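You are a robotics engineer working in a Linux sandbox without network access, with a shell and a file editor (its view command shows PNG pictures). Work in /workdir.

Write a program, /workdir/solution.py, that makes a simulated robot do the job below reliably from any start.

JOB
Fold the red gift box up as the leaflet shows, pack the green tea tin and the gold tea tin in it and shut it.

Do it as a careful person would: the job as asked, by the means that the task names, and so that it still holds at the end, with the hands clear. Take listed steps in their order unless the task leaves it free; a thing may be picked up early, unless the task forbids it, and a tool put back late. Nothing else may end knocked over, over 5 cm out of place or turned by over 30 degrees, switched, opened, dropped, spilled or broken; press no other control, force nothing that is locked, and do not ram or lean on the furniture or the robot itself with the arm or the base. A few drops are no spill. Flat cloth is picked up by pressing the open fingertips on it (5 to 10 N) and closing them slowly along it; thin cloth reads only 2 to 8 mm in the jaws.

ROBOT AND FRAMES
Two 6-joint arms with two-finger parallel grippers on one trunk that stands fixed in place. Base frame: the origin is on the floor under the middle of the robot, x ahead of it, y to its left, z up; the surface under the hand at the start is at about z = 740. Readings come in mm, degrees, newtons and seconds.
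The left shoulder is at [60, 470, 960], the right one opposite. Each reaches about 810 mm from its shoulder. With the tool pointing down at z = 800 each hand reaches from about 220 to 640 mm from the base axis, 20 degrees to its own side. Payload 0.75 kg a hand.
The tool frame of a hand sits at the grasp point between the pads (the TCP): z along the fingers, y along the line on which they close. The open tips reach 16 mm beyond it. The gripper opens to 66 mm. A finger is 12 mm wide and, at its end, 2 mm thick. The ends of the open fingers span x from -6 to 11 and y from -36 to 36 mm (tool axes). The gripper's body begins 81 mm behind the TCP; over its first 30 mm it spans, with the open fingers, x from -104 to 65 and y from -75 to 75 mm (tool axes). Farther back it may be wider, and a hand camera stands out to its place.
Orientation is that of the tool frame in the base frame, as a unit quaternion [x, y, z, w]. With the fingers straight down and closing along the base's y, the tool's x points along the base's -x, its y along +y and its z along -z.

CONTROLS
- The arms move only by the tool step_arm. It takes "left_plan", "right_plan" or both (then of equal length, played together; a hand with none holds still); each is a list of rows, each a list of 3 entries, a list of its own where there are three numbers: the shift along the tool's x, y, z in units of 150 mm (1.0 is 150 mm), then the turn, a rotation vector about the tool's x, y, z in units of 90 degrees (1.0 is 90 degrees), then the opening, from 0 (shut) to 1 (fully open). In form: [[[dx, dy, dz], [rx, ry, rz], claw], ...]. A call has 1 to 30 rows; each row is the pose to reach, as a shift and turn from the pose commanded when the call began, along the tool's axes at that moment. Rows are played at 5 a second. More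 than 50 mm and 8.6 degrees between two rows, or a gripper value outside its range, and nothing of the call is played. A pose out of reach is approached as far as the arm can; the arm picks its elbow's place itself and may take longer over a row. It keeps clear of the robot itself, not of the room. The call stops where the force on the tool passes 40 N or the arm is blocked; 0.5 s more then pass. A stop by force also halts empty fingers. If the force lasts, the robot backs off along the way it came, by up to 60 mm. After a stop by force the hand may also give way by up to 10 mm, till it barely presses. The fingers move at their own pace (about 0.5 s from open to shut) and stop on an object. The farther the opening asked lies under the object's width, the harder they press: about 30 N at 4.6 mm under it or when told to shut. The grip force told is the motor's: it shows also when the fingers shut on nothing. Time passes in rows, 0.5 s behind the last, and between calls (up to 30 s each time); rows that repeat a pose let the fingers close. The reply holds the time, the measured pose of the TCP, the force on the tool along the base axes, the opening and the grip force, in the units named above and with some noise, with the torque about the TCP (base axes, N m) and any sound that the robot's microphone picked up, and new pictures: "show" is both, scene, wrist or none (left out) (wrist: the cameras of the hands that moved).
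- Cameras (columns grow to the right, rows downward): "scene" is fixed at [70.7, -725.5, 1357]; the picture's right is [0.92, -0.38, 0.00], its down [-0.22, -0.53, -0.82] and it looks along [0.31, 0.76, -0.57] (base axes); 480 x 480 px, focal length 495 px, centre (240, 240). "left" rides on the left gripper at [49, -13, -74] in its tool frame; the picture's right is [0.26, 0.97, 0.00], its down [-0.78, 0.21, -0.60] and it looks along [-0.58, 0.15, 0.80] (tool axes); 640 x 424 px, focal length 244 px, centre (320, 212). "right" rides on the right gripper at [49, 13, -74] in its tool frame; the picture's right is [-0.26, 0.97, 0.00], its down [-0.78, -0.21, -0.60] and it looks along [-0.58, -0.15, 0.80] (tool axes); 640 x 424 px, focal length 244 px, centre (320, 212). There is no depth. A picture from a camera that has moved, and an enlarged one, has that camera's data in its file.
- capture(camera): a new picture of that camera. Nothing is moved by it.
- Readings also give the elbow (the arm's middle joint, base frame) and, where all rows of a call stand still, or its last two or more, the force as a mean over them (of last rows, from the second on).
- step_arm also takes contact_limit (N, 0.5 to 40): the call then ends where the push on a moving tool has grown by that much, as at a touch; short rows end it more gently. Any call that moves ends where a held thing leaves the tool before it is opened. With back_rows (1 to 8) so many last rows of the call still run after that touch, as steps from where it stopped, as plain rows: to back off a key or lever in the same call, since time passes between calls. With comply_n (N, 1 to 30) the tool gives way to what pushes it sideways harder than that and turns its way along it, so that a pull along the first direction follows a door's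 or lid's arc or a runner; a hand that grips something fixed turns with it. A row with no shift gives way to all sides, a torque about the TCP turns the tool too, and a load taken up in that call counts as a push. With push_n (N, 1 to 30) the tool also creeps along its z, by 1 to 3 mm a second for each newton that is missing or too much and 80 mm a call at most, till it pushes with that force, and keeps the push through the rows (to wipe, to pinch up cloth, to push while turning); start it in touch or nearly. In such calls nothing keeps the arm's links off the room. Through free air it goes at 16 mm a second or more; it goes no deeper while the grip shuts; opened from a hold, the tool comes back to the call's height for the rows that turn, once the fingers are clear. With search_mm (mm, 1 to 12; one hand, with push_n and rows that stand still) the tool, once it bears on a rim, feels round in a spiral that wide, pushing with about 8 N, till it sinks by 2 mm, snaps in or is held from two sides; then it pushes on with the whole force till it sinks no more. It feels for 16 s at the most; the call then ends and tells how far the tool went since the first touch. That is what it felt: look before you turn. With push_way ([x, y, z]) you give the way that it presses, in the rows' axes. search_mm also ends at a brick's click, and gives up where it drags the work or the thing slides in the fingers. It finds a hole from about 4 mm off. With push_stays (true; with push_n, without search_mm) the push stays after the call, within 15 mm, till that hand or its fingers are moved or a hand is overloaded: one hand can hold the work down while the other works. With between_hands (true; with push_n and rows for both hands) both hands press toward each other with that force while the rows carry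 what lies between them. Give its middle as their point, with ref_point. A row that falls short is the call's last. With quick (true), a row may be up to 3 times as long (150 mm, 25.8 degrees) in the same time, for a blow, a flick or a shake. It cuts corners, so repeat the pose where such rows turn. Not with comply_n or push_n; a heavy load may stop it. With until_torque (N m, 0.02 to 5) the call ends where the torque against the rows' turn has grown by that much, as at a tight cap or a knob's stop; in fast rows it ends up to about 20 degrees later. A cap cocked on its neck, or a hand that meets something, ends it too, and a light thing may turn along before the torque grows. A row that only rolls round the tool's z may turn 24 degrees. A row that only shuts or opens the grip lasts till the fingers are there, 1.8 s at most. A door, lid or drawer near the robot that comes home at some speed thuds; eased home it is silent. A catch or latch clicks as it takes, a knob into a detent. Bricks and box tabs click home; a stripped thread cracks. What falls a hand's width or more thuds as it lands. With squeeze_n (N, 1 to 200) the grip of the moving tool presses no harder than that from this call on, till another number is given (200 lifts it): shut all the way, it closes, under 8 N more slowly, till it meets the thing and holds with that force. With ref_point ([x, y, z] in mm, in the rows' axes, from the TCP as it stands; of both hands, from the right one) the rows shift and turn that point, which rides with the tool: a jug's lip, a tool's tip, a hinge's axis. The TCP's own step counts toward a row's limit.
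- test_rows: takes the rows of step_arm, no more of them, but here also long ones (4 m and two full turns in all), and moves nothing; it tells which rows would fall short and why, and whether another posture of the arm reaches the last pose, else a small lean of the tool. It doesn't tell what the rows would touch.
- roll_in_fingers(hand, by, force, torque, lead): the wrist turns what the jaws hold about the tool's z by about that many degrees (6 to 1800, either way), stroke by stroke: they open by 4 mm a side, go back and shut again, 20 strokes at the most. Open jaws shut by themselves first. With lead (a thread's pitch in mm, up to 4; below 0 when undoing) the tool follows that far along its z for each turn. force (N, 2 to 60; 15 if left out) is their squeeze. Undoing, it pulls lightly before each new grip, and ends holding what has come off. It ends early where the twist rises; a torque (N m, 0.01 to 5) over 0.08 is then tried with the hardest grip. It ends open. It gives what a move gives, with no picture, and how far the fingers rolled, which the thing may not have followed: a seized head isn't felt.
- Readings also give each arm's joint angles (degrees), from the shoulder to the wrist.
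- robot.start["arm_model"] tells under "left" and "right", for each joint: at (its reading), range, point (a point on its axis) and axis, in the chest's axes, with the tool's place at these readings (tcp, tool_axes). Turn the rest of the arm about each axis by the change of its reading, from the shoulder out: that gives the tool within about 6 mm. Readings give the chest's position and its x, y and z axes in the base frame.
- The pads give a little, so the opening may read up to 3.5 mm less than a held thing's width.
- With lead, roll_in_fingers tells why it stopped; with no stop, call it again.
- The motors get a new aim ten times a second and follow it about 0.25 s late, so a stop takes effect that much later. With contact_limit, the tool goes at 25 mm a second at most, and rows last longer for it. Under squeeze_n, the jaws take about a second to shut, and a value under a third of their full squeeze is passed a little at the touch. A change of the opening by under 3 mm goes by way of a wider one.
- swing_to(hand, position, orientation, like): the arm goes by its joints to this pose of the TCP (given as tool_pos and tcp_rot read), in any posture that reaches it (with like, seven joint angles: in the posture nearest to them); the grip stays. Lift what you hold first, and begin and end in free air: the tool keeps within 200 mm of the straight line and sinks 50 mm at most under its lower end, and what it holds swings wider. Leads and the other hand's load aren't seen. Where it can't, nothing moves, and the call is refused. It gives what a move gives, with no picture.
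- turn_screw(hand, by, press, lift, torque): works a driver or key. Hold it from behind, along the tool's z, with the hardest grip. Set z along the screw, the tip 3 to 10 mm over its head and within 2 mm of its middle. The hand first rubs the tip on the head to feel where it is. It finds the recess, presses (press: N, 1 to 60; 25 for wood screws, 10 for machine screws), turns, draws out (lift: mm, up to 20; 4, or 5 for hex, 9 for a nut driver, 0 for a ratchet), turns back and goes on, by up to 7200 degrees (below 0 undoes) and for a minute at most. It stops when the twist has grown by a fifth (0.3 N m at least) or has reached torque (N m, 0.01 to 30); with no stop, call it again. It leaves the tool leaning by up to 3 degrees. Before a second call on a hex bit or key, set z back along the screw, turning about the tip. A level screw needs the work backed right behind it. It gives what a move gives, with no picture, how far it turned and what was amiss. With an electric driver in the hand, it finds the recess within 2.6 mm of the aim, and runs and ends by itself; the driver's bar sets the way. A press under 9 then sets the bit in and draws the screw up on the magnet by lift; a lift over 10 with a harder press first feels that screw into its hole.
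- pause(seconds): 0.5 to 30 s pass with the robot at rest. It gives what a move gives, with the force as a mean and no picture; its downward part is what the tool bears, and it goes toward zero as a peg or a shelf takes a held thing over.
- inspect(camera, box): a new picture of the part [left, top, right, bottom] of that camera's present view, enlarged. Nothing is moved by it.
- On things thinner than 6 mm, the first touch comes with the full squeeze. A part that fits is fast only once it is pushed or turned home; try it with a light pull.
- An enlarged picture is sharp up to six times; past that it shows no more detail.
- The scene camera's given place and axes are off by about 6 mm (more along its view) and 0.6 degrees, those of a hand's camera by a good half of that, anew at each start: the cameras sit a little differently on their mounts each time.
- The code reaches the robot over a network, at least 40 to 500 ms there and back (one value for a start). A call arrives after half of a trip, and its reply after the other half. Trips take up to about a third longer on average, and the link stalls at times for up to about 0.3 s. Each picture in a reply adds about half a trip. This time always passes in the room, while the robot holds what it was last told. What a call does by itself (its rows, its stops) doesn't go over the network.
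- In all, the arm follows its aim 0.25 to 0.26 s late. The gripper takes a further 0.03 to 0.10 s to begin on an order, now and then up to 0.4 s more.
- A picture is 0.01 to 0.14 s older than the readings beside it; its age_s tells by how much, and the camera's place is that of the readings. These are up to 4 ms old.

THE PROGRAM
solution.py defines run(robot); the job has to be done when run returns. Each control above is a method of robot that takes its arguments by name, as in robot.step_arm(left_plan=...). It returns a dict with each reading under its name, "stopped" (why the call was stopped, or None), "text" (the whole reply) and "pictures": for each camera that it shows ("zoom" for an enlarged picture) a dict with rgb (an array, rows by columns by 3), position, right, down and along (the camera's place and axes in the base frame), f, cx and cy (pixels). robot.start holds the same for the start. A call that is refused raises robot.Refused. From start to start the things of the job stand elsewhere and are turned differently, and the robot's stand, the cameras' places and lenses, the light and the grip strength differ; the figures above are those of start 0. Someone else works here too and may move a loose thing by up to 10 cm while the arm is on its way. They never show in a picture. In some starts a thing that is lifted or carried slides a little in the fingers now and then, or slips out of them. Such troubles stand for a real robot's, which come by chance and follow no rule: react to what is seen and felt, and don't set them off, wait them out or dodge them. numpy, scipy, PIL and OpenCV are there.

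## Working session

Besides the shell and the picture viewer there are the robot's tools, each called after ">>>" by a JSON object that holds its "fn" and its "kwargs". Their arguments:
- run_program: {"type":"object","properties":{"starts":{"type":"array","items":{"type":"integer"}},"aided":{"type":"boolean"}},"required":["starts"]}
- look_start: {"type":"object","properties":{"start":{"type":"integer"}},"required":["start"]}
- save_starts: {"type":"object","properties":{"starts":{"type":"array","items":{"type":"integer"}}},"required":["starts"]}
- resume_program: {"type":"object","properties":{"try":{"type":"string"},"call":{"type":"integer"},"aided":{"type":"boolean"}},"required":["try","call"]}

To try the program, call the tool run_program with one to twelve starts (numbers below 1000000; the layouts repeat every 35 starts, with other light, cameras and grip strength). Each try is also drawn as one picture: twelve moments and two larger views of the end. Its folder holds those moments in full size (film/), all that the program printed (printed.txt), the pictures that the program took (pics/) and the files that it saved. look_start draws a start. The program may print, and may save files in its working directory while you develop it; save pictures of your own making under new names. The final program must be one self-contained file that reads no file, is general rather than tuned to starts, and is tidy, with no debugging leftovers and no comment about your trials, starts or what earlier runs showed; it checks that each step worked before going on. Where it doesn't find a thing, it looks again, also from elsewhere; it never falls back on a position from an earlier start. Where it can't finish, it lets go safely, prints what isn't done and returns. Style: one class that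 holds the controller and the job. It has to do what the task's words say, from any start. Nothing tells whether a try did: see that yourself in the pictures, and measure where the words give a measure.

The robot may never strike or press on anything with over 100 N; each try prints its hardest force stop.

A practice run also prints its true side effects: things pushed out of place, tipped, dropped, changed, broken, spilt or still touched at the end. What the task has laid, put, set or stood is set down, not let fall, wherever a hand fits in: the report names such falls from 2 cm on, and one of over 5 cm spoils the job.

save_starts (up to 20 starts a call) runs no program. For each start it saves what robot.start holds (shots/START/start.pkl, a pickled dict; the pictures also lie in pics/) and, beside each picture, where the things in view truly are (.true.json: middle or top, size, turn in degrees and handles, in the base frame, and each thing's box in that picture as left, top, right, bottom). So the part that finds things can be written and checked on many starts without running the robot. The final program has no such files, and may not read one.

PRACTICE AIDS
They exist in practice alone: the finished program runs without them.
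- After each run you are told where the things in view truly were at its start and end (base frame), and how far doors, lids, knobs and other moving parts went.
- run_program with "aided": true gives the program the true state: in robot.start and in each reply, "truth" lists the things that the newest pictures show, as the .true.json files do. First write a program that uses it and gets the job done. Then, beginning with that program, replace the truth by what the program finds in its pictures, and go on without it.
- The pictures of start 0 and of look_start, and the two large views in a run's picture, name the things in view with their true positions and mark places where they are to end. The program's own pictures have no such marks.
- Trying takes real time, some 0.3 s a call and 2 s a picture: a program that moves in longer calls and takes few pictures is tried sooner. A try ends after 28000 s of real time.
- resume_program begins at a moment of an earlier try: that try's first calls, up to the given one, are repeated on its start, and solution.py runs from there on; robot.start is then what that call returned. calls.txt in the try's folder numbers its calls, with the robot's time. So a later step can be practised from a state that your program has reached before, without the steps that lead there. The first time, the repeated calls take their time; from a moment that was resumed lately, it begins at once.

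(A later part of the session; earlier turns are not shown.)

```bash
cd /workdir; wc -l src/*.py; cat src/a_head.py src/b_arm.py
```

```text
  180 src/a_head.py
  176 src/b_arm.py
  374 src/c_see.py
  371 src/d_fold.py
  122 src/e_pack.py
  195 src/f_job.py
    4 src/z_tail.py
 1422 total
"""Folds a die-cut gift box, packs two tea tins in it and shuts it.

Lengths are in mm, angles in degrees, forces in N. The box frame has its origin on the table
under the middle of the box's floor, x toward a side wall and y toward the lid.
"""
from contextlib import suppress
from functools import partial
from types import SimpleNamespace

import cv2
import numpy as np
from scipy.spatial.transform import Rotation

HANDS = ("left", "right")
SIDE_OF = {"left": 1, "right": -1}
TABLE = 740.0
UP = np.array([0.0, 0.0, 1.0])

# The hand, in tool axes; the right one is the mirror image of the left one.
OPENING = 66.0
TIP = np.array([3.6, 0.0, 16.0])
CAMERA_AT = np.array([48.6, -13.0, -73.8])
CAMERA_AXES = np.array([[0.2562, -0.7758, -0.5766], [0.9666, 0.2054, 0.1530], [-0.0003, -0.5965, 0.8026]])
FINGER_EDGES = [((9.5, 8.0, 7.5), (8.4, 0.4, 15.6)), ((8.4, 0.0, 16.0), (-1.2, 0.0, 16.0)),
                ((-1.2, 0.0, 16.0), (-4.2, 0.0, -4.0))]
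JOINT_STIFFNESS = np.array([2.5, 5.0, 5.5, 0.8, 1.5, 0.5])  # N m per degree


def mirror_x(outline):
    return [(-x, y) for x, y in outline[::-1]]


def mirror_y(outline):
    return [(x, -y) for x, y in outline[::-1]]


def both_halves(outline):
    return outline + mirror_x(outline)


# The flat blank. Each panel: its parent, a point on its crease, the crease's axis, its outline.
CARD = 2.8
SIDE = [(86.5, -78.2), (139.7, -78.2), (139.7, 78.2), (86.5, 78.2)]
EAR = [(89.5, 78.2), (138.1, 78.2), (138.1, 119.3), (127, 138), (89.5, 138)]
WING = [(82.2, 140), (96, 146), (111.3, 163), (126.6, 190), (126.6, 265), (82.2, 281)]
PANELS = {
    "floor": (None, None, None, both_halves([(86.5, -81.6), (86.5, 81.6)])),
    "side+": ("floor", (86.5, 0), (0, -1), SIDE),
    "side-": ("floor", (-86.5, 0), (0, 1), mirror_x(SIDE)),
    "front ear+": ("side+", (0, -78.2), (-1, 0), mirror_y(EAR)),
    "front ear-": ("side-", (0, -78.2), (-1, 0), mirror_x(mirror_y(EAR))),
    "back ear+": ("side+", (0, 78.2), (1, 0), EAR),
    "back ear-": ("side-", (0, 78.2), (1, 0), mirror_x(EAR)),
    "front": ("floor", (0, -81.6), (-1, 0), both_halves([(87, -134.7), (87, -81.6)])),
    "top": ("front", (0, -134.7), (-1, 0), both_halves([(84, -141.4), (84, -134.7)])),
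    "inner": ("top", (0, -141.4), (-1, 0), both_halves(
        [(31, -193.3), (33, -196.3), (63, -196.3), (65, -193.3), (82.8, -193.3), (82.8, -141.4)])),
    "back": ("floor", (0, 81.6), (1, 0), both_halves([(86.5, 81.6), (86.5, 134.7)])),
    "lid": ("back", (0, 134.7), (1, 0), both_halves([(82.2, 134.7), (82.2, 287.7)])),
    "wing+": ("lid", (82.2, 0), (0, -1), WING),
    "wing-": ("lid", (-82.2, 0), (0, 1), mirror_x(WING)),
    "flap": ("lid", (0, 287.7), (1, 0), both_halves([(76.7, 287.7), (65.7, 332.7)])),
}
NAMES = list(PANELS)
CREASES = NAMES[1:]
STOPS = {"back": 93, "lid": 97}
WORKING_ROOM = both_halves([(60, -240), (165, -200), (165, 150), (133, 269), (70, 338)])
TIN_OUTLINE = [(28, -60), (28, 60), (-28, 60), (-28, -60)]
TIN_HEIGHT = 20.0
GRASP_HEIGHT = 7.0
SLOT_X = 34.0
WORK_X = 403.0
MAP = np.stack(np.meshgrid(np.arange(200, 720, 4), np.arange(-640, 640, 4), [TABLE]), -1)[:, :, 0]

# Poses in which the hands are calibrated: x, y to the hand's own side, z, and the attitude's angles.
SURVEY = [(350, 170, 940, -45, 10, 0), (400, 150, 860, -65, 35, -60), (400, 140, 860, -30, 30, 70)]

# The roll of the front wall. Each key: the angles of front wall, top and inner wall, the fingertip's distance
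# from the inner wall's crease, the hand's lean, its opening, and its push toward the lid and upward.
ROLL = np.array([(0, 3, 4, 44, 36, 0, 0, 0), (6, 9, 14, 44, 36, 0, 1, 1), (25, 12, 14, 39, 42, 0, 1, 1),
                 (45, 12, 12, 37, 45, 54, 1, 1), (60, 12, 10, 37, 45, 54, 1, 1), (75, 12, 10, 37, 45, 54, 1, 1),
                 (90, 14, 10, 37, 45, 54, 1, 0), (90, 33, 22, 38, 45, 57, 1, -2), (90, 60, 30, 36, 36, 56, 1, -3),
                 (90, 75, 45, 35, 20, 43, 1, -3), (90, 80, 68, 34, 0, 31, 1, -2)], float)

# Places in the estimated state: per arm six joint offsets and its camera's shift and turn,
# the scene camera's shift and turn, the box's x, y and yaw, and the angles of the creases.
SLOT = {"left": slice(0, 12), "right": slice(12, 24), "scene": slice(24, 30), "box": slice(30, 33)}
SLOT.update({name: 33 + k for k, name in enumerate(CREASES)})
STATE_SIZE = 33 + len(CREASES)


class Failure(Exception):
    """A step of the job could not be done."""


def vec(*values):
    return np.array(values, float)


def norm(v):
    return float(np.linalg.norm(v))


def unit(v):
    return np.asarray(v, float) / norm(v)


def turn(degrees):
    """Rotation matrix of a rotation vector in degrees."""
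    return Rotation.from_rotvec(np.radians(degrees)).as_matrix()


def turn_of(matrix):
    return np.degrees(Rotation.from_matrix(matrix).as_rotvec())


def wrap(degrees):
    return (degrees + 180) % 360 - 180


def heading(v):
    return float(np.degrees(np.arctan2(v[1], v[0])))


def attitude(azimuth, tilt=0.0, roll=0.0):
    """Tool axes with the fingers leaning by tilt toward azimuth; at roll 0 the camera is underneath."""
    return turn(azimuth * UP) @ turn([0, -tilt, 0]) @ np.diag([-1.0, 1, -1]) @ turn(-roll * UP)


def project(camera, points):
    """Pixels and depths of points."""
    local = (points - camera.at) @ camera.axes
    return camera.centre + camera.f * local[..., :2] / np.maximum(local[..., 2:], 1), local[..., 2]


def sample(image, pixels):
    pixels = np.clip(np.atleast_3d(pixels.T).T, -9, 9000).astype(np.float32)
    return cv2.remap(image, pixels[..., 0], pixels[..., 1], cv2.INTER_LINEAR,
                     borderMode=cv2.BORDER_CONSTANT, borderValue=np.nan)


def enclosed(row_sums, pixels):
    """The sum of an image within the hull of some pixels, from its running sums along the rows."""
    hull = cv2.convexHull(np.clip(pixels, -2000, 3000).astype(np.float32))[:, 0]
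    sides = np.roll(hull, -1, 0) - hull
    spots = hull[:, None] + sides[:, None] * np.linspace(0.005, 0.995, 100)[:, None] - [0.5, 0]
    return float(sample(row_sums, np.clip(spots, 0, np.array(row_sums.shape[::-1]) - 1.1)).mean(1) @ sides[:, 1])


def climb(score, values, steps, scales):
    """Seeks the best score by changing one value at a time, in ever smaller steps."""
    best = score(values)
    for scale in scales:
        for _ in range(8):
            before = best
            for step in np.vstack([np.diag(steps), -np.diag(steps)]) * scale:
                better = score(values + step)
                if better > best:
                    best, values = better, values + step
            if best == before:
                break
    return values


class GiftBoxJob:
    """The controller of both arms, the estimate of the scene, and the steps of the job."""

    def __init__(self, robot):
        self.robot = robot
        self.arms = {hand: self.make_arm(hand, robot.start) for hand in HANDS}
        self.state = np.zeros(STATE_SIZE)
        per_arm = [1.2, 1, 1, 4, 1.5, 3, 4, 4, 4, 0.4, 0.4, 0.4]
        self.covariance = np.diag(np.square(per_arm * 2 + [6, 6, 6, 0.5, 0.5, 0.5] + [50, 50, 10] + [0.2] * 14))
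        self.heard, self.table, self.tins = "", {}, {}
        self.note(robot.start)
        for arm in self.arms.values():
            arm.commanded = arm.read_pose
            arm.q = arm.read_q.copy()
        self.outline = self.outline_samples()
        self.scene = self.make_view("scene", robot.start["pictures"]["scene"])

    # ------------------------------------------------------------------ arms

    @staticmethod
    def make_arm(hand, start):
        model, moving = start["arm_model"][hand], [0, 1, 3, 4, 5, 6]
        chest, axes = np.array(start["chest position"]), np.array(start["chest axes"], float).T
        joint_axes = np.array(model["axis"])[moving] @ axes.T
        return SimpleNamespace(
            hand=hand, moving=moving, at=np.array(model["at"])[moving], range=np.array(model["range"])[moving],
            points=np.array(model["point"])[moving] @ axes.T + chest,
            axes=joint_axes / np.linalg.norm(joint_axes, axis=1)[:, None],
            tcp=axes @ model["tcp"] + chest,
            tool=Rotation.from_matrix(axes @ np.array(model["tool_axes"]).T).as_matrix(),
            sense=np.zeros(6), grip=1.0, push=np.zeros(3), in_step=True)

    @staticmethod
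    def forward(arm, q):
        """The tool's position and axes, the Jacobian (per radian) and a point on each joint."""
        turns = turn(arm.axes * (q - arm.at)[:, None])
        axes, shift, lines, points = np.eye(3), np.zeros(3), np.zeros((6, 3)), np.zeros((6, 3))
        for j in range(6):
            lines[j], points[j] = axes @ arm.axes[j], axes @ arm.points[j] + shift
            axes = axes @ turns[j]
            shift = points[j] - axes @ arm.points[j]
        at = axes @ arm.tcp + shift
        return at, axes @ arm.tool, np.vstack([np.cross(lines, at - points).T, lines.T]), points

    def inverse(self, arm, at, axes, q):
        """Joint angles near q for a pose, and by how much they miss it."""
        q = np.array(q, float)
        for _ in range(25):
            got, got_axes, jacobian, _ = self.forward(arm, q)
            miss = np.r_[at - got, 200 * np.radians(turn_of(axes @ got_axes.T))]
            if norm(miss) < 0.05:
                break
            jacobian[3:] *= 200
            step = np.degrees(np.linalg.solve(jacobian.T @ jacobian + 9 * np.eye(6), jacobian.T @ miss))
            q += step * min(1, 20 / (np.abs(step).max() + 1e-9))
        return q, norm(miss)

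    def note(self, reply):
        self.heard += reply.get("heard") or ""
        for hand, arm in self.arms.items():
            if hand + "_tool_pos" in reply:
                arm.read_pose = (vec(*reply[hand + "_tool_pos"]),
                                 Rotation.from_quat(reply[hand + "_tcp_rot"]).as_matrix())
                angles = np.array(reply[hand + "_joint angles"])[arm.moving]
                arm.read_q = np.clip(self.inverse(arm, *arm.read_pose, angles)[0], angles - 0.15, angles + 0.15)
                arm.width = reply[hand + "_grip_width"]

    def offsets(self, hand):
        return self.state[SLOT[hand]][:6]

    def pose(self, hand):
        """Where the tool truly is."""
        return self.forward(self.arms[hand], self.arms[hand].read_q + self.offsets(hand))[:2]

    def aim(self, hand):
        """Where the tool was last meant to be."""
        return self.forward(self.arms[hand], self.arms[hand].q + self.offsets(hand))[:2]

    def point(self, hand, ref=TIP):
        at, axes = self.pose(hand)
        return at + axes @ ref

    def lead(self, arm, q, sense, push):
        """How far the command must lead the joints to overcome their friction and to push."""
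        _, _, jacobian, points = self.forward(arm, q)
        rising = vec(0.14, 0.7, 0.4, 0, 0.05, 0)
        falling = vec(-0.14, -0.1 - 0.0032 * norm((points[4] - points[1])[:2]), -0.2, 0, -0.2, 0)
        return (rising + falling + (rising - falling) * sense) / 2 + jacobian[:3].T @ push / 1000 / JOINT_STIFFNESS

    def line(self, hand, to=None, axes=None, ref=TIP, grip=None, push=None, speed=30.0, start=None, rows=1):
        """Rows that take the tool's point ref straight to a place while the tool turns to axes."""
        arm = self.arms[hand]
        at0, axes0, grip0, push0 = start or (*self.aim(hand), arm.grip, arm.push)
        begin = at0 + axes0 @ ref
        way = np.zeros(3) if to is None else to - begin
        spin = np.zeros(3) if axes is None else turn_of(axes0.T @ axes)
        more = np.zeros(3) if push is None else push - push0
        count = max(rows, int(np.ceil(max(norm(way) / speed, norm(spin) / min(7.0, 0.7 * speed)))))
        path = []
        for part in np.arange(1, count + 1) / count:
            now = axes0 @ turn(spin * part)
            path.append((begin + way * part - now @ ref, now, grip0 if grip is None else grip, push0 + more * part))
        return path

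    def route(self, hand, *legs):
        """Rows through several legs, each given as the arguments of line."""
        path = []
        for leg in legs:
            path += self.line(hand, start=path[-1] if path else None, **leg)
        return path

    def go(self, hand, to=None, axes=None, free=False, **leg):
        return self.play({hand: self.line(hand, to, axes, **leg)}, free)

    def joint_path(self, hand, path, q=None):
        """Joint readings along a path of true poses, or None where the arm cannot follow it."""
        arm, offsets, joints = self.arms[hand], self.offsets(hand), []
        q = arm.q if q is None else q
        for at, axes, *_ in path:
            q, miss = self.inverse(arm, at, axes, q + offsets)
            q -= offsets
            if miss > 1 or q[2] < 27 or np.any(q < arm.range[:, 0] + 2) or np.any(q > arm.range[:, 1] - 2):
                return None
            joints.append(q)
        return joints

    def room(self, hand, axes, spots):
        """How many degrees the joints keep from their limits and the wrist from its straight pose."""
        joints = self.joint_path(hand, [(spot - axes @ TIP, axes) for spot in spots])
        return min(min(70 - q[1], (q[2] - 27) / 2, abs(q[4]) - 8) for q in joints) if joints else -99

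    def easiest(self, hand, stances, *spots):
        """The first of several tool axes that leaves the joints enough room, or else the one that leaves most."""
        return max(stances, key=lambda axes: min(self.room(hand, axes, spots), 7))

    def play(self, paths, free=False):
        """Plays paths of true poses. After a free one, the readings correct the tracked command."""
        count, commands = max(len(path) for path in paths.values()), {}
        plans = {hand: self.joint_path(hand, path) for hand, path in paths.items()}
        for hand, joints in plans.items():
            if joints is None:
                raise Failure(f"the {hand} arm does not reach")
        for hand, path in paths.items():
            arm, commands[hand] = self.arms[hand], []
            for q, (_, _, grip, push) in zip(plans[hand], path):
                arm.sense = np.clip(arm.sense + (q - arm.q) / 0.12, -1, 1)
                arm.q, arm.grip, arm.push = q, grip, push
                commands[hand].append((*self.forward(arm, q + self.lead(arm, q, arm.sense, push))[:2], grip))
            commands[hand] += commands[hand][-1:] * (count - len(path))
        done = self.send(commands)
        for hand in paths:
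            arm = self.arms[hand]
            if not done:
                arm.q, arm.push, arm.commanded, arm.in_step = arm.read_q.copy(), np.zeros(3), arm.read_pose, False
            elif free:
                at, axes = self.forward(arm, arm.read_q + self.lead(arm, arm.read_q, arm.sense, arm.push))[:2]
                gain, (old_at, old_axes) = 0.3 if arm.in_step else 1.0, arm.commanded
                arm.commanded = (old_at + gain * (at - old_at), old_axes @ turn(gain * turn_of(old_axes.T @ axes)))
                arm.in_step = True
        if not done:
            raise Failure("a move was stopped")

    def send(self, commands):
        """Cuts commanded poses into rows and calls; tells whether all were played."""
        rows, last = {hand: [] for hand in commands}, {hand: self.arms[hand].commanded for hand in commands}
        for poses in zip(*commands.values()):
            steps = [(pose[0] - last[hand][0], turn_of(last[hand][1].T @ pose[1])) for hand, pose in zip(rows, poses)]
            parts = int(max(max(norm(shift) / 48, norm(spin) / 8.4) for shift, spin in steps)) + 1
            for hand, pose, (shift, spin) in zip(rows, poses, steps):
                at, axes = last[hand]
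                rows[hand] += [(at + shift * k / parts, axes @ turn(spin * k / parts), pose[2])
                               for k in range(1, parts + 1)]
                last[hand] = pose[:2]
        while any(rows.values()):
            count, plans = 30, {}
            for hand, left_over in rows.items():
                axes = self.arms[hand].commanded[1]
                turned = [norm(turn_of(axes.T @ row[1])) > 160 for row in left_over]
                count = min(count, turned.index(True) if any(turned) else len(turned))
            for hand in rows:
                (at, axes), batch, rows[hand] = self.arms[hand].commanded, rows[hand][:count], rows[hand][count:]
                plans[hand + "_plan"] = [[(axes.T @ (to - at) / 150).tolist(), (turn_of(axes.T @ now) / 90).tolist(),
                                          float(grip)] for to, now, grip in batch]
                self.arms[hand].commanded = batch[-1][:2]
            try:
                reply = self.robot.step_arm(**plans)
            except self.robot.Refused:
                return False
            self.note(reply)
            if reply["stopped"] or "out of reach" in reply["text"]:
                return False
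        return True
```

```bash
cd /workdir; cat src/f_job.py; cat t/q4.py; cat t/q.py
```

```text
    # ------------------------------------------------------------------ the job

    def survey(self):
        """Finds the blank, calibrates arms and cameras on it, and finds the free table and the tins."""
        views = [self.scene] + [self.make_view(hand, self.robot.start["pictures"][hand]) for hand in HANDS]
        mounted = {view.name: self.calibrate_mount(view) for view in views[1:]}
        _, self.state[SLOT["box"]] = self.find_shape(views, [view.card for view in views],
                                                     [panel[3] for panel in PANELS.values()], 0, range(0, 360, 3))
        self.update(views[:1])
        middle = self.on_box(0, 65)[1] / 2
        for k, (x, y, z, azimuth, tilt, roll) in enumerate(SURVEY):
            self.play({hand: self.line(hand, vec(x, side * y + middle, z), attitude(side * azimuth, tilt, side * roll))
                       for hand, side in SIDE_OF.items()}, True)
            for hand in HANDS:
                views.append(self.take(hand))
                mounted[hand] = mounted[hand] or self.calibrate_mount(views[-1])
                if k == 0:
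                    self.update(views[-1:], 8, (40, 28, 18, 12, 8, 5, 3, 3))
                else:
                    self.update(views[-1:])
        for hand in HANDS:
            self.table[hand] = self.table_colour([view for view in views if view.name == hand])
        self.far = 1 if self.along_box(1, 0)[0] > 0 else -1
        self.sides = "+-"[::self.far]
        self.front_hand, self.lid_hand = HANDS[::-self.far]
        self.free = self.free_table(views[3:] + self.seek_tins(["green", "gold"]))

    def place_at(self, y, room=120):
        """A place for the box, square to the robot: y toward the front hand, and with room beyond its middle."""
        yaw, xs = self.state[SLOT["box"]][2], MAP[0, :, 0]
        taken = (self.free[np.abs(MAP[:, 0, 1]) < 240].mean(0) < 0.9) & (xs > 510)
        return vec(min(WORK_X, xs[taken].min(initial=xs[-1]) - room), y * SIDE_OF[self.front_hand],
                   yaw + wrap(90 - 90 * self.far - yaw))

    def is_at(self, place):
        return np.all(np.abs(self.state[SLOT["box"]] - place) < [6, 10, 3])

    def drag_blank(self, place):
        """Slides the blank over the table under the fingers of both hands, and makes up for their slip."""
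        def carried(own, part):
            x, y, yaw = self.state[SLOT["box"]] + part * (place - self.state[SLOT["box"]])
            return turn(yaw * UP) @ vec(*own, CARD) + vec(x, y, TABLE)

        for hand, ys in ((self.front_hand, (-110, -160)), (self.lid_hand, (110, 160, 210))):
            choices = [(y, attitude(-90 * SIDE_OF[hand], lean)) for y in ys for lean in (20, 35, 10)]
            self.hold(hand, *max(choices, key=lambda choice: min(7, self.room(
                hand, choice[1], [carried((0, choice[0]), part) for part in (0, 0.5, 1)]))), 10)
        for _ in range(4):
            tips = {hand: self.fingertip(self.aim(hand)[1]) for hand in HANDS}
            owns = {hand: self.in_box(self.point(hand, tips[hand]))[:2] for hand in HANDS}
            longest = max(norm(carried(own, 1) - carried(own, 0)) for own in owns.values())
            paths = {}
            for hand, own in owns.items():
                spots = [carried(own, part) for part in np.linspace(0, 1.05, 4 + int(longest / 8))]
                paths[hand] = self.trace(hand, tips[hand], [
                    dict(to=b, push=7 * (b - a) / (norm(b - a) + 0.5) - 10 * UP) for a, b in zip(spots, spots[1:])])
            self.play(paths)
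            self.state[SLOT["box"]] = place
            self.look(*HANDS, shift=3 + longest / 12)
            if self.is_at(place):
                break

    def withdraw(self):
        """Lets go of what the fingers hold and lifts both hands off whatever they touch."""
        paths = {}
        for hand, arm in self.arms.items():
            grip = min(1.0, (arm.width + 15) / OPENING) if arm.grip == 0 and arm.width > 1.5 else arm.grip
            paths[hand] = self.route(hand, dict(grip=grip, rows=4), *self.rise(hand, 90))
        self.play(paths, True)

    def achieve(self, what, action, done, scan=(), first=None, height=85.0):
        """Tries an action, each time after what has to come first, till a look from both hands shows it done."""
        for attempt in range(4):
            if done():
                return
            if first:
                first()
            earlier = self.state.copy()
            try:
                action(min(attempt, 2))
                self.stand_back(height)
            except Failure as trouble:
                print(f"Could not {what} at this try: {trouble}.")
                self.withdraw()
                self.stand_back(height)
            self.look(*HANDS, scan=scan, earlier=earlier)
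        if not done():
            raise Failure(f"could not {what}")

    def bring(self, how, place):
        self.achieve("move the box", lambda attempt: how(place), partial(self.is_at, place))

    def in_way(self, tin, place, margin=0):
        """Whether a tin lies in the way of the blank to a place, or of the hands there."""
        start, blank = self.state[SLOT["box"]], np.vstack([panel[3] for panel in PANELS.values()])
        swept = np.vstack([outline @ turn(yaw * UP)[:2, :2].T + [x, y] for outline, (x, y, yaw) in
                           ((blank, start), (blank, (start + place) / 2), (np.array(WORKING_ROOM), place))])
        outline = (TIN_OUTLINE + margin * np.sign(TIN_OUTLINE)) @ turn(tin[2] * UP)[:2, :2].T + tin[:2]
        return cv2.intersectConvexConvex(cv2.convexHull(swept.astype(np.float32)), outline.astype(np.float32))[0] > 0

    def way_out(self, colour, place):
        """The bother of a tin's least move out of the blank's way that leaves the hand room, and that move."""
        tin, shoulder = self.tins[colour], self.arms[self.hand_for(colour)].points[0][:2]
        moves = [vec(x, y, yaw) for x in range(-60, 240, 10) for y in range(-160, 161, 10)
                 for yaw in (0, wrap(180 - 2 * tin[2]) / 2) if 330 < norm(tin[:2] + [x, y] - shoulder) < 550]
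        moves = [move for move in sorted(moves, key=norm) if not self.in_way(tin + move, place, 10)]
        for margin in (44, 38, 32, 26):
            for move in moves:
                if all(self.free[self.footprint(tin + part * move, part * margin)].all() for part in (1, 0.5)):
                    return norm(move) + 20 * (49 - margin), move
        return np.inf, None

    def clear_tin(self, colour, place):
        """Takes a tin in the fingers and sets it down out of the blank's way."""
        hand = self.pick_tin(colour, 12)
        _, move = self.way_out(colour, place)
        if move is None:
            raise Failure(f"there is no room for the {colour} tin")
        to, (at, axes) = self.tins[colour] + move, self.aim(hand)
        spot = vec(*to[:2], TABLE + GRASP_HEIGHT)
        self.play({hand: self.route(hand, dict(to=at + axes @ TIP + 8 * UP, speed=4),
                                    dict(to=spot + 8 * UP, axes=self.tin_stance(hand, to, 12), speed=10),
                                    dict(to=spot, speed=4), dict(rows=2))})
        self.go(hand, grip=1, rows=4)
        self.tins[colour] = to
        self.close_in(colour, [90])

    def lay_out(self):
        """Brings the blank to where both hands reach all of it; tins in its way are set aside first."""
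        def bother(y):
            place = self.place_at(y, 155)
            return 130 * (y > 40) + sum(self.way_out(colour, place)[0] for colour, tin in self.tins.items()
                                        if self.in_way(tin, place))

        self.work_y = min((30, 40, 20, 10, 0, 52), key=bother)
        place = self.place_at(self.work_y, 155)
        for colour in self.tins:
            self.achieve(f"clear the {colour} tin away", lambda attempt: self.clear_tin(colour, place),
                         lambda: not self.in_way(self.tins[colour], place))
        self.bring(self.drag_blank, place)

    def fold_tray(self):
        for side, room in zip(self.sides, (155, 120)):
            self.achieve("fold a side up", partial(self.fold_side, side), lambda: self.angle("side" + side) > 80,
                         [part + side for part in ("side", "front ear", "back ear")],
                         partial(self.bring, self.drag_blank, self.place_at(self.work_y, room)))
        square = partial(self.bring, self.drag_blank, self.place_at(self.work_y))
        for end in ("front", "back"):
            ears = [f"{end} ear{side}" for side in self.sides]
            self.achieve(f"fold the {end} ears in", partial(self.fold_ears, end),
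                         lambda: min(map(self.angle, ears)) > 80, ears + ["side+", "side-"], square)
        self.achieve("stand the sides upright", self.right_sides,
                     lambda: min(self.angle("side+"), self.angle("side-")) > 89, ["side+", "side-"], square)
        square()
        self.achieve("roll the front wall", self.roll_front, lambda: self.angle("front") > 82,
                     ["front", "top", "inner"])
        self.achieve("click the inner wall home", self.seat_front, self.clicked)

    def fold_lid(self):
        for side, room in zip(self.sides, (142, 120)):
            square = partial(self.bring, self.carry_tray, self.place_at(135, room))
            self.achieve("fold a wing up", partial(self.fold_wing, side), lambda: self.angle("wing" + side) > 93,
                         ["wing" + side], square)
        self.achieve("fold the flap up", self.fold_flap, lambda: self.angle("flap") > 48, ["flap"], square)
        self.achieve("raise the back wall", self.raise_back, lambda: self.angle("back") > 32, ["back", "lid"], square)

    def pack(self):
        slot = SLOT_X * self.far * self.inward(self.hand_for("green"))
        for colour, x in (("green", slot), ("gold", -slot)) * 2:
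            self.achieve(f"pack the {colour} tin", partial(self.pack_tin, colour, x), partial(self.packed, colour),
                         first=partial(self.bring, self.carry_tray, self.place_at(0)), height=240)

    def shut(self):
        def down_to(total):
            return self.angle("back") > 78 and self.angle("back") + self.angle("lid") > total

        self.achieve("shut the lid", self.shut_lid, partial(down_to, 162), ["back", "lid", "flap"],
                     partial(self.bring, self.carry_tray, self.place_at(0)))
        self.achieve("press the lid home", self.press_lid, partial(down_to, 177), ["back", "lid"])

    def run(self):
        """Does the job; where that fails, lets go and tells what is left."""
        stages = [("find the blank and the tins", self.survey), ("lay the blank out", self.lay_out),
                  ("fold the tray", self.fold_tray), ("fold the lid", self.fold_lid),
                  ("pack the tins", self.pack), ("shut the box", self.shut)]
        for number, (_, stage) in enumerate(stages):
            try:
                stage()
            except Failure as trouble:
                print(f"Giving up: {trouble}. Not done: {', '.join(name for name, _ in stages[number:])}.")
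                with suppress(Failure):
                    self.withdraw()
                return
        print("The box is folded, packed and shut.")
exec(open('t/dry2.py').read())
j=dry_job(24);R=j.room
def room(h,ax,sp):
    r=R(h,ax,sp);print(h,[s.round()[:2] for s in sp],round(r));return r
j.room=room
print(whole(j,j.lay_out))
exec(open('t/dry2.py').read())
for L in (map(int,sys.argv[1:]) if sys.argv[1:] else range(35)):
    j=dry_job(L,check=False);t0={c:v.copy() for c,v in j.tins.items()};j.pan=(999,'')
    r=whole(j,j.lay_out);print(L,'y',j.work_y,*[(j.tins[c]-t0[c]).round() for c in t0 if norm(j.tins[c]-t0[c])>1],r[:10] if r[0]=='o' else r,f'pan {j.pan[0]:.0f}',j.pan[1][:22]*int(j.pan[0]<40),end=' || ');j.rm=j.q5=(99,'');j.rows=[];j.pan=(999,'')
    W=L in(24,9,32)
    if r.startswith('ok'): r=whole(j,*([j.fold_tray,j.fold_lid] if W else [lambda:j.bring(j.drag_blank,j.place_at(0))]),j.pack,*[j.shut]*W)
    print(r[:10] if r[0]=='o' else r,f'q5 {j.q5[0]:.0f} pan {j.pan[0]:.0f}',j.pan[1][:30]*int(j.pan[0]<40),flush=True)
```

```bash
cd /workdir; cat src/d_fold.py
```

```text
    # ------------------------------------------------------------------ hands at the box

    def on_panel(self, name, x, y, z=-CARD / 2, **angles):
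        """A point of a panel, given on the flat blank, with that panel's crease or others at some angles."""
        state = self.state.copy()
        for key, angle in angles.items():
            state[SLOT[name if key == "angle" else key]] = angle
        axes, at = self.box_frames(state)[name]
        return at + axes @ vec(x, y, z)

    def stance(self, camera_side, lean_x=0.0, lean_y=0.0):
        """Tool axes with the fingers leaning toward the box's x and y, and the camera to a side."""
        fingers = unit(self.along_box(np.tan(np.radians(lean_x)), np.tan(np.radians(lean_y)), -1))
        closing = unit(np.cross(fingers, self.along_box(*camera_side)))
        return np.c_[np.cross(closing, fingers), closing, fingers]

    def inward(self, hand):
        return 1 if hand == self.front_hand else -1

    def leaning(self, hand, lean, lean_x=0.0):
        """Closing across the box, coming in from the hand's own end, with the camera on top."""
        return self.stance((0, self.inward(hand)), lean_x, self.inward(hand) * lean)

    def across(self, lean):
        """Closing along the box, leaning toward the lid, with the camera toward the robot."""
        return self.stance((-self.far, 0), 0, lean)

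    def behind(self, hand, lean):
        """Closing across the box, coming in from the hand's own end, with the camera underneath."""
        return self.stance((0, -self.inward(hand)), 0, self.inward(hand) * lean)

    @staticmethod
    def fingertip(axes, toward=None, width=OPENING):
        """The lowest point of the tip of the finger that lies toward a direction, or of the shut fingers."""
        y = 0 if toward is None else np.sign(axes[:, 1] @ toward) * width / 2
        return TIP + vec(-4.9 * np.clip(axes[2, 0] * 10, -1, 1), y, 1)

    def rise(self, hand, height):
        """Legs that take off the push and lift the fingers to a height over the table."""
        at, axes = self.aim(hand)
        tip = at + axes @ TIP
        return [dict(push=0 * UP, rows=1 + bool(self.arms[hand].push.any())),
                dict(to=vec(*tip[:2], max(tip[2], TABLE + height)), speed=16)]

    def over(self, hand, to, axes, ref=TIP, grip=None, height=85.0):
        """Rows that rise, cross over at a height while the tool turns, and come down to a place."""
        above = vec(*to[:2], max(to[2], TABLE + height))
        for roll in (0, 90, -90):
            path = self.route(hand, *self.rise(hand, height), dict(axes=self.aim(hand)[1] @ turn(roll * UP)),
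                              dict(to=above, axes=axes, ref=ref, grip=grip, rows=3), dict(to=to, ref=ref, speed=15))
            if self.joint_path(hand, path):
                break
        return path

    def move_over(self, hand, to, axes, ref=TIP, grip=None, height=85.0):
        self.play({hand: self.over(hand, to, axes, ref, grip, height)}, True)

    def stand_back(self, height=85.0):
        """Takes both hands to where they see the box from its two ends."""
        x, y, _ = self.state[SLOT["box"]]
        self.play({hand: self.over(hand, vec(np.clip(x, 360, 410), y + SIDE_OF[hand] * away, TABLE + 170),
                                   attitude(-90 * SIDE_OF[hand], 40, 180), grip=1, height=height)
                   for hand, away in ((self.front_hand, 150), (self.lid_hand, 290))}, True)

    def press(self, hand, spot, force):
        """Rows that set the shut fingers down on a spot and push."""
        return self.route(hand, dict(to=spot, ref=self.fingertip(self.aim(hand)[1]), speed=4),
                          dict(push=-force * UP, rows=3))

    def hold(self, hand, y, axes, force=18.0):
        """Pins the card to the table on the box's middle line."""
        self.move_over(hand, self.on_box(0, y, 10), axes, self.fingertip(axes), 0)
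        self.play({hand: self.press(hand, self.on_box(0, y, CARD), force)})

    def work(self, hand, path):
        """Plays rows of one hand; the other hand, which holds the card down, takes up their push."""
        other = HANDS[1 - HANDS.index(hand)]
        pose, arm = self.aim(other), self.arms[other]
        bearing = [(*pose, arm.grip, vec(*np.clip(-push[:2], -9, 9), arm.push[2])) for *_, push in path]
        self.play({hand: path, other: bearing})

    def trace(self, hand, tip, legs):
        return self.route(hand, *[{"ref": tip, **leg} for leg in legs])

    # ------------------------------------------------------------------ folding

    def pry(self, hand, creases, edge, hinge, axes, to, force=11.0):
        """Raises a flat panel by the friction of a finger that presses on its edge, harder if the edge slips off."""
        out = self.along_box(*unit(np.subtract(edge, hinge)))
        tip, radius = self.fingertip(axes, out), norm(np.subtract(edge, hinge))

        def raised():
            return self.on_panel(creases[-1], *edge)[2] > TABLE + 4.5

        def hover(height):
            self.move_over(hand, self.on_box(*edge, 25) + 6 * out, axes, tip, 1, height)
            for name in creases:
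                self.expect(name, self.angle(name), 6)
            self.glance(hand, creases[-1:])

        if not raised():
            hover(85)
        for push in (force, force + 2, force + 3):
            if raised():
                return
            spot, pivot = self.on_box(*edge), self.on_box(*hinge)
            legs = [dict(to=spot + 4 * out + 8 * UP, speed=12), dict(to=spot + 4 * out, speed=4, push=-3 * UP),
                    dict(to=spot, push=-push * out - 3 * UP, rows=5), dict(push=-push * out, rows=2)]
            for angle in np.radians(np.linspace(4, to, 9)):
                radial = out * np.cos(angle) + UP * np.sin(angle)
                legs.append(dict(to=pivot + radius * radial, speed=4, push=2 * UP - push * radial))
            legs.append(dict(to=spot + 9 * out + radius * radial * UP, speed=10, push=0 * UP))
            self.work(hand, self.trace(hand, tip, legs))
            self.state[SLOT[creases[-1]]] = 6
            hover(45)
        if not raised():
            raise Failure("the card's edge slips off the finger")

    def swing(self, hand, edge, hinge, axes, start, to, wait):
        """Folds a raised panel far over with the inner face of a finger, so that it stands when let go."""
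        edge, hinge = self.on_box(*edge), self.on_box(*hinge)
        out, radius, legs = unit(edge - hinge), norm(edge - hinge), []
        tip = self.fingertip(axes, out, OPENING / 2)
        for angle in np.linspace(start, to, int((to - start) / 12) + 2):
            radial = out * np.cos(np.radians(angle)) + UP * np.sin(np.radians(angle))
            outside = np.cross(radial, np.cross(out, UP))
            spot = hinge + CARD / 2 * (UP + outside) + radius * radial - 9 * (UP if angle < 90 else radial)
            spot[2] = max(spot[2], TABLE + 1.5)
            legs.append(dict(to=spot, speed=7, rows=1 if legs else 2,
                             push=-5 * radial * np.clip((85 - angle) / 25, 0, 1) - outside * np.clip(angle / 35, 1, 6)))
        self.move_over(hand, legs[0]["to"] + 8 * out + 15 * UP, axes, tip, 0.5, 35 + 0.6 * start)
        legs.insert(0, dict(to=legs[0]["to"] + 7 * out, speed=10))
        self.work(hand, self.trace(hand, tip, legs + [dict(push=-4 * out - 10 * UP, rows=3)] * bool(wait)))
        if wait:
            self.robot.pause(seconds=wait)
        way_out = ((-0.54, 0.68), (-0.24, 0.87), (0.18, 0.98), (0.22, 1.6)) if wait else ((1, 0.75), (1, 1.7))
        self.work(hand, self.trace(hand, tip, [dict(to=hinge + radius * (x * out + z * UP), push=0 * UP, speed=10)
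                                               for x, z in way_out]))

    def fold_up(self, hand, name, y, to, wait):
        """Folds a side wall or a wing of the lid; the finger works on it at y."""
        hinge, edge = PANELS[name][1][0], max((x for x, _ in PANELS[name][3]), key=abs)
        side = np.sign(edge)
        axes = self.easiest(hand, [self.leaning(hand, lean, -4 * side) for lean in (36, 32, 28, 39, 42)],
                            self.on_box(edge - 25 * side, y), self.on_box(35 * side, y, 20))
        self.pry(hand, [name], (edge, y), (hinge, y), axes, 2150 / abs(edge - hinge))
        y += 10 * np.sign(y)
        self.swing(hand, (edge, y), (hinge, y), axes, self.angle(name), to, wait)

    def fold_side(self, side, attempt):
        self.hold(self.lid_hand, -36, self.leaning(self.lid_hand, 40))
        self.fold_up(self.front_hand, "side" + side, -40, 158 + 3 * attempt, 12)
        for name, angle in (("side", 91), ("front ear", -28), ("back ear", -30)):
            self.expect(name + side, angle, 8)

    def fold_ear(self, hand, name, to):
        """Swings an ear in with low pushes, which leave the side standing: first one finger, then the other."""
        side, end = np.sign(PANELS[name][3][0])
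        out, start = self.along_box(side, 0), self.angle(name)

        def spot(angle, radius=46, height=10):
            return self.on_panel(name, side * (86.5 + height), end * (78.2 + radius), angle=angle)

        axes = self.easiest(hand, [self.leaning(hand, lean) for lean in (32, 28, 36, 40, 44, 25)],
                            self.on_box(112 * side, 35 * end, 10), self.on_box(15 * side, 70 * end, 10))
        outer, inner = self.fingertip(axes, out, 50), self.fingertip(axes, -out)
        self.move_over(hand, spot(start - 10), axes, outer, 50 / OPENING)
        legs = [dict(to=spot(angle), speed=7) for angle in np.linspace(start, 112, 9)]
        legs += [dict(to=spot(angle, radius), speed=10) for angle, radius in ((85, 46), (55, 50), (32, 58))]
        legs += [dict(to=spot(40, 58), ref=inner, grip=1, speed=10, rows=4)]
        legs += [dict(to=spot(angle, 42), ref=inner, speed=7) for angle in np.linspace(60, to, 9)] + [dict(rows=10)]
        legs += [dict(to=spot(angle, 42), ref=inner, speed=10) for angle in np.linspace(to, 65, 6)[1:]]
        self.play({hand: self.trace(hand, outer, legs)})
        self.expect(name, 90, 8)

    def fold_ears(self, end, attempt):
        hand, other = (self.front_hand, self.lid_hand)[::1 if end == "front" else -1]
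        self.hold(other, 20 if end == "front" else 10, self.leaning(other, 30 if end == "front" else 22))
        for side in self.sides:
            if self.angle(f"{end} ear{side}") < 80:
                self.fold_ear(hand, f"{end} ear{side}", 168 + 3 * attempt)
            self.expect("side" + side, self.angle("side" + side) - 3, 5)

    def right_sides(self, attempt):
        """Presses the sides upright again, which the work on the ears leaves leaning out."""
        hand, axes = self.front_hand, self.leaning(self.front_hand, 30)
        self.hold(self.lid_hand, 34, self.leaning(self.lid_hand, 22), 20)
        for side in self.sides:
            sign = int(side + "1")
            tip = self.fingertip(axes, self.along_box(sign, 0))
            self.move_over(hand, self.on_box(112 * sign, -45, 40), axes, tip, 1)
            self.work(hand, self.trace(hand, tip, [
                dict(to=self.on_box((86 - 3 * attempt) * sign, -45, 40), speed=6, push=self.along_box(-3 * sign, 0)),
                dict(rows=10), dict(to=self.on_box(104 * sign, -45, 40), speed=8, push=0 * UP)]))
            self.expect("side" + side, 91, 4)

    def roll_rows(self, keys):
        """Rows that lead the inner wall with a fingertip through keys like those of ROLL."""
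        def spot(key):
            place = self.on_panel("inner", 0, -141.4 - key[3], front=key[0], top=key[1], inner=key[2])
            return np.maximum(place, [-np.inf, -np.inf, TABLE + 3])

        path, width = [], self.arms[self.front_hand].grip * OPENING
        for a, b in zip(keys, keys[1:]):
            count = int(max(norm(spot(a) - spot(b)) / 5, abs(a[4] - b[4]) / 4, abs(a[5] - b[5]) / 10)) + 1
            for key in np.linspace(a, b, count + 1)[1:]:
                axes, width = self.across(key[4]), key[5] if abs(key[5] - width) > 3.1 else width
                path.append((spot(key) - axes @ self.fingertip(axes, self.along_box(0, 1), width), axes,
                             width / OPENING, self.along_box(0, *key[6:])))
        return path

    def roll_front(self, attempt):
        """Raises the front wall and rolls its top and the inner wall over the ears."""
        hand = self.front_hand
        self.hold(self.lid_hand, 44, self.leaning(self.lid_hand, 30), 22)
        self.pry(hand, ["top", "inner"], (0, -193.3), (0, -138), self.across(6), 55, 10)
        axes = self.across(36)
        tip = self.fingertip(axes)
        self.move_over(hand, self.on_box(0, -204, 10), axes, tip, 0, 50)
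        self.play({hand: self.trace(hand, tip, [dict(to=self.on_box(0, -201, 3), speed=4),
                                                dict(to=self.on_box(0, -186, 3), speed=5)])})
        self.work(hand, self.roll_rows(ROLL))
        self.go(hand, self.on_box(0, -72, 24), self.across(-5), rows=2, push=-2 * UP)
        self.knead_front(0, -5)
        for side in self.sides:
            self.expect("front ear" + side, 90, 0.5)

    def clicked(self):
        return self.heard.count("click") >= 2

    def knead_front(self, x, lean):
        """Pinches the rolled wall and rocks it, which lifts its tabs off the floor and sets them into their slots."""
        hand = self.front_hand
        self.go(hand, grip=0, rows=5)
        for _ in range(3):
            if not self.clicked():
                self.play({hand: self.route(hand, dict(to=self.on_box(x, -76, 24), axes=self.across(12), rows=5),
                                            dict(axes=self.across(lean), rows=5))})
        self.go(hand, grip=0.5, push=0 * UP, rows=3)
        for name, angle in (("front", 90), ("top", 80), ("inner", 99)):
            self.expect(name, angle, 3)

    def seat_front(self, attempt):
        """Presses on the rolled wall till its tabs click into the floor; where they miss, kneads it first."""
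        hand, x = self.front_hand, (0, 0, 35)[attempt]
        if attempt:
            self.hold(self.lid_hand, 44, self.leaning(self.lid_hand, 30))
            self.move_over(hand, self.on_box(x, -76, 24), self.across(10), grip=0.6)
            self.knead_front(x, -9)
        self.move_over(hand, self.on_box(x, -77.5, 68), self.across(0), grip=0)
        self.play({hand: self.press(hand, self.on_box(x, -77.5, 56), 14 + 2 * attempt)})
        self.robot.pause(seconds=0.5)

    def carry_tray(self, place):
        """Slides the tray over the table by its front wall."""
        hand = self.front_hand
        self.move_over(hand, self.on_box(0, -78, 29), self.across(0), grip=0.5)
        self.go(hand, grip=0, rows=5)
        if not 5 < self.arms[hand].width < 12:
            raise Failure("the front wall is not in the fingers")
        ahead = self.point(self.lid_hand) + [0, place[1] - self.state[SLOT["box"]][1], 0]
        self.state[SLOT["box"]] = place
        self.play({hand: self.line(hand, self.on_box(0, -78, 30), self.across(0), speed=15),
                   self.lid_hand: self.line(self.lid_hand, ahead, speed=20)})
        self.go(hand, grip=0.5, rows=4)

    def fold_wing(self, side, attempt):
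        self.hold(self.front_hand, 220, self.across(33))
        self.fold_up(self.lid_hand, "wing" + side, 230, 170, 2 + 6 * attempt)
        self.expect("wing" + side, 99, 8)

    def fold_flap(self, attempt):
        """Folds the flap so far only that it will later spring against the inner wall and keep the lid shut."""
        self.hold(self.front_hand, 186, self.across(22))
        self.pry(self.lid_hand, ["flap"], (0, 332.7), (0, 287.7), self.across(-5), 52)
        self.swing(self.lid_hand, (0, 332.7), (0, 287.7), self.across(-35), self.angle("flap"), 120 + 8 * attempt, 0)
        self.expect("flap", 60, 8)

    def lift_lid(self, to=55):
        """Takes the lid by its flap and creases it, so that it stays clear of the table."""
        hand, flap = self.lid_hand, self.angle("flap")

        def grip_at(lid, bend=0.0, along=22):
            return dict(to=self.on_panel("flap", 0, 287.7 + along, 0, lid=lid, flap=flap + bend),
                        axes=self.across(lid + flap + bend - 90), speed=12)

        self.move_over(hand, grip_at(0, along=70)["to"], grip_at(0)["axes"], grip=0.45)
        self.play({hand: self.route(hand, grip_at(0), dict(grip=0, rows=4),
                                    *[grip_at(part * to, -15 * part) for part in np.linspace(0.1, 1, 10)],
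                                    dict(rows=10), *[grip_at(to - back) for back in (10, 20, 30)])})
        self.play({hand: self.route(hand, dict(grip=0.6, rows=4), grip_at(to - 30, along=80))})
        self.expect("lid", 20, 6)

    def on_lid(self, back, total, along, gap=0.0):
        """A point over the lid's outer face, with the back wall and the lid at angles to the table."""
        return self.on_panel("lid", 0, 134.7 + along, -CARD / 2 - gap, back=back, lid=total - back)

    def raise_back(self, attempt):
        """Wedges a finger under the lid and raises the back wall by a push next to the crease between them."""
        hand, tip = self.lid_hand, TIP + [-4.9, 0, 1]
        self.hold(self.front_hand, -5, self.leaning(self.front_hand, 15), 22)
        if self.angle("back") + self.angle("lid") < 15:
            self.lift_lid()
            self.glance(hand, ["lid"])
            if self.angle("back") + self.angle("lid") < 12:
                raise Failure("the lid is still flat")
        self.move_over(hand, self.on_box(0, 335, 60), self.behind(hand, 46), tip, 0, 140)
        legs = [dict(to=self.on_box(0, 300, 24), speed=12)]
        legs += [dict(to=self.on_lid(0, total, np.interp(total, [20, 72], [132, 105])), speed=8 + total / 12,
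                      axes=self.behind(hand, min(52, 44 + total / 5))) for total in np.linspace(10, 72, 10)]
        legs += [dict(to=self.on_lid(0, 78, 40), speed=10)]
        legs += [dict(to=self.on_lid(back, max(78, back + 30), 40), speed=5,
                      push=2 * self.along_box(0, -np.sin(np.radians(back)), np.cos(np.radians(back))))
                 for back in range(0, 85, 6)]
        self.work(hand, self.trace(hand, tip, legs))
        self.robot.pause(seconds=8)
        self.work(hand, self.trace(hand, tip, [
            dict(to=self.on_lid(35, 62, 40), speed=8, push=0 * UP, axes=self.behind(hand, 68)),
            dict(to=self.on_box(0, 230, 75))]))
        self.expect("back", 42, 8)
        self.expect("lid", 24, 8)

    def shut_lid(self, attempt):
        """Swings the lid over the tray and tucks the flap in behind the front wall.

        The rear hand's upper finger leads the lid; its lower one ends behind the back wall and bears the tucking.
        """
        front, rear, tip = self.front_hand, self.lid_hand, TIP + [0, 0, 1]
        back, lid = self.angle("back"), self.angle("lid")
        upper = self.fingertip(self.across(-60), self.along_box(0, -1), 52)

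        def push_lid(back, total, along):
            return dict(to=self.on_lid(back, total, along), speed=5,
                        axes=self.across(np.interp(total, [90, 148], [-60, -42])))

        def push_flap(total, flap, force=0.0, gap=0.0):
            return dict(to=self.on_panel("flap", 0, 307.7, -CARD / 2 - 1 - gap, back=90, lid=total - 90, flap=flap),
                        speed=12 if gap else 4, push=self.along_box(0, force))

        self.move_over(front, self.on_box(0, -100, 40), self.leaning(front, 40), grip=1)
        self.go(front, self.on_box(0, -83, 40), ref=TIP + [4.9, 0, 1], speed=4)
        near = [self.on_lid(back, back + lid, along) + self.along_box(0, gap) for along, gap in ((153, 35), (38, 18))]
        self.move_over(rear, near[0], self.across(-60), upper, 52 / OPENING)
        self.go(rear, near[1], ref=upper, free=True)
        self.work(rear, self.trace(rear, upper, [push_lid(at, at + max(lid, 28), 38) for at in np.linspace(back, 90, 5)]
                                   + [push_lid(90, total, 42) for total in (135, 142, 148)]))
        self.play({front: self.route(front, dict(to=self.on_box(0, -115, 45), push=0 * UP, speed=12),
                                     dict(to=self.on_box(0, -125, 125), axes=self.across(50), grip=0))}, True)
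        self.expect("back", 90, 1)
        self.expect("lid", 58, 4)
        self.glance(front)
        total, flap = 90 + self.angle("lid"), self.angle("flap")
        if total < 138:
            raise Failure("the lid has not come down")
        self.play({front: self.trace(front, tip, [
            push_flap(total, flap, gap=12), push_flap(total, flap + 2), push_flap(total + 3, 85, 2),
            push_flap(156, 100, 3), push_flap(160, 106, 3), push_flap(169, 105, 3),
            dict(to=self.on_box(0, -92, 68), push=0 * UP, speed=6)])})
        self.press_lid(0)
        self.go(rear, self.point(rear) + self.along_box(0, 25, 15), speed=5)

    def press_lid(self, attempt):
        """Presses the lid home and gives its creases time to set."""
        hand = self.front_hand
        self.move_over(hand, self.on_box(0, -48, 100), self.across(50), grip=0, height=110)
        self.play({hand: self.press(hand, self.on_box(0, -48, 52), 5 + 3 * attempt)})
        self.robot.pause(seconds=10)
        self.play({hand: self.route(hand, *self.rise(hand, 100))})
        for name, angle in (("back", 88), ("lid", 92), ("flap", 88)):
            self.expect(name, angle, 4)
```

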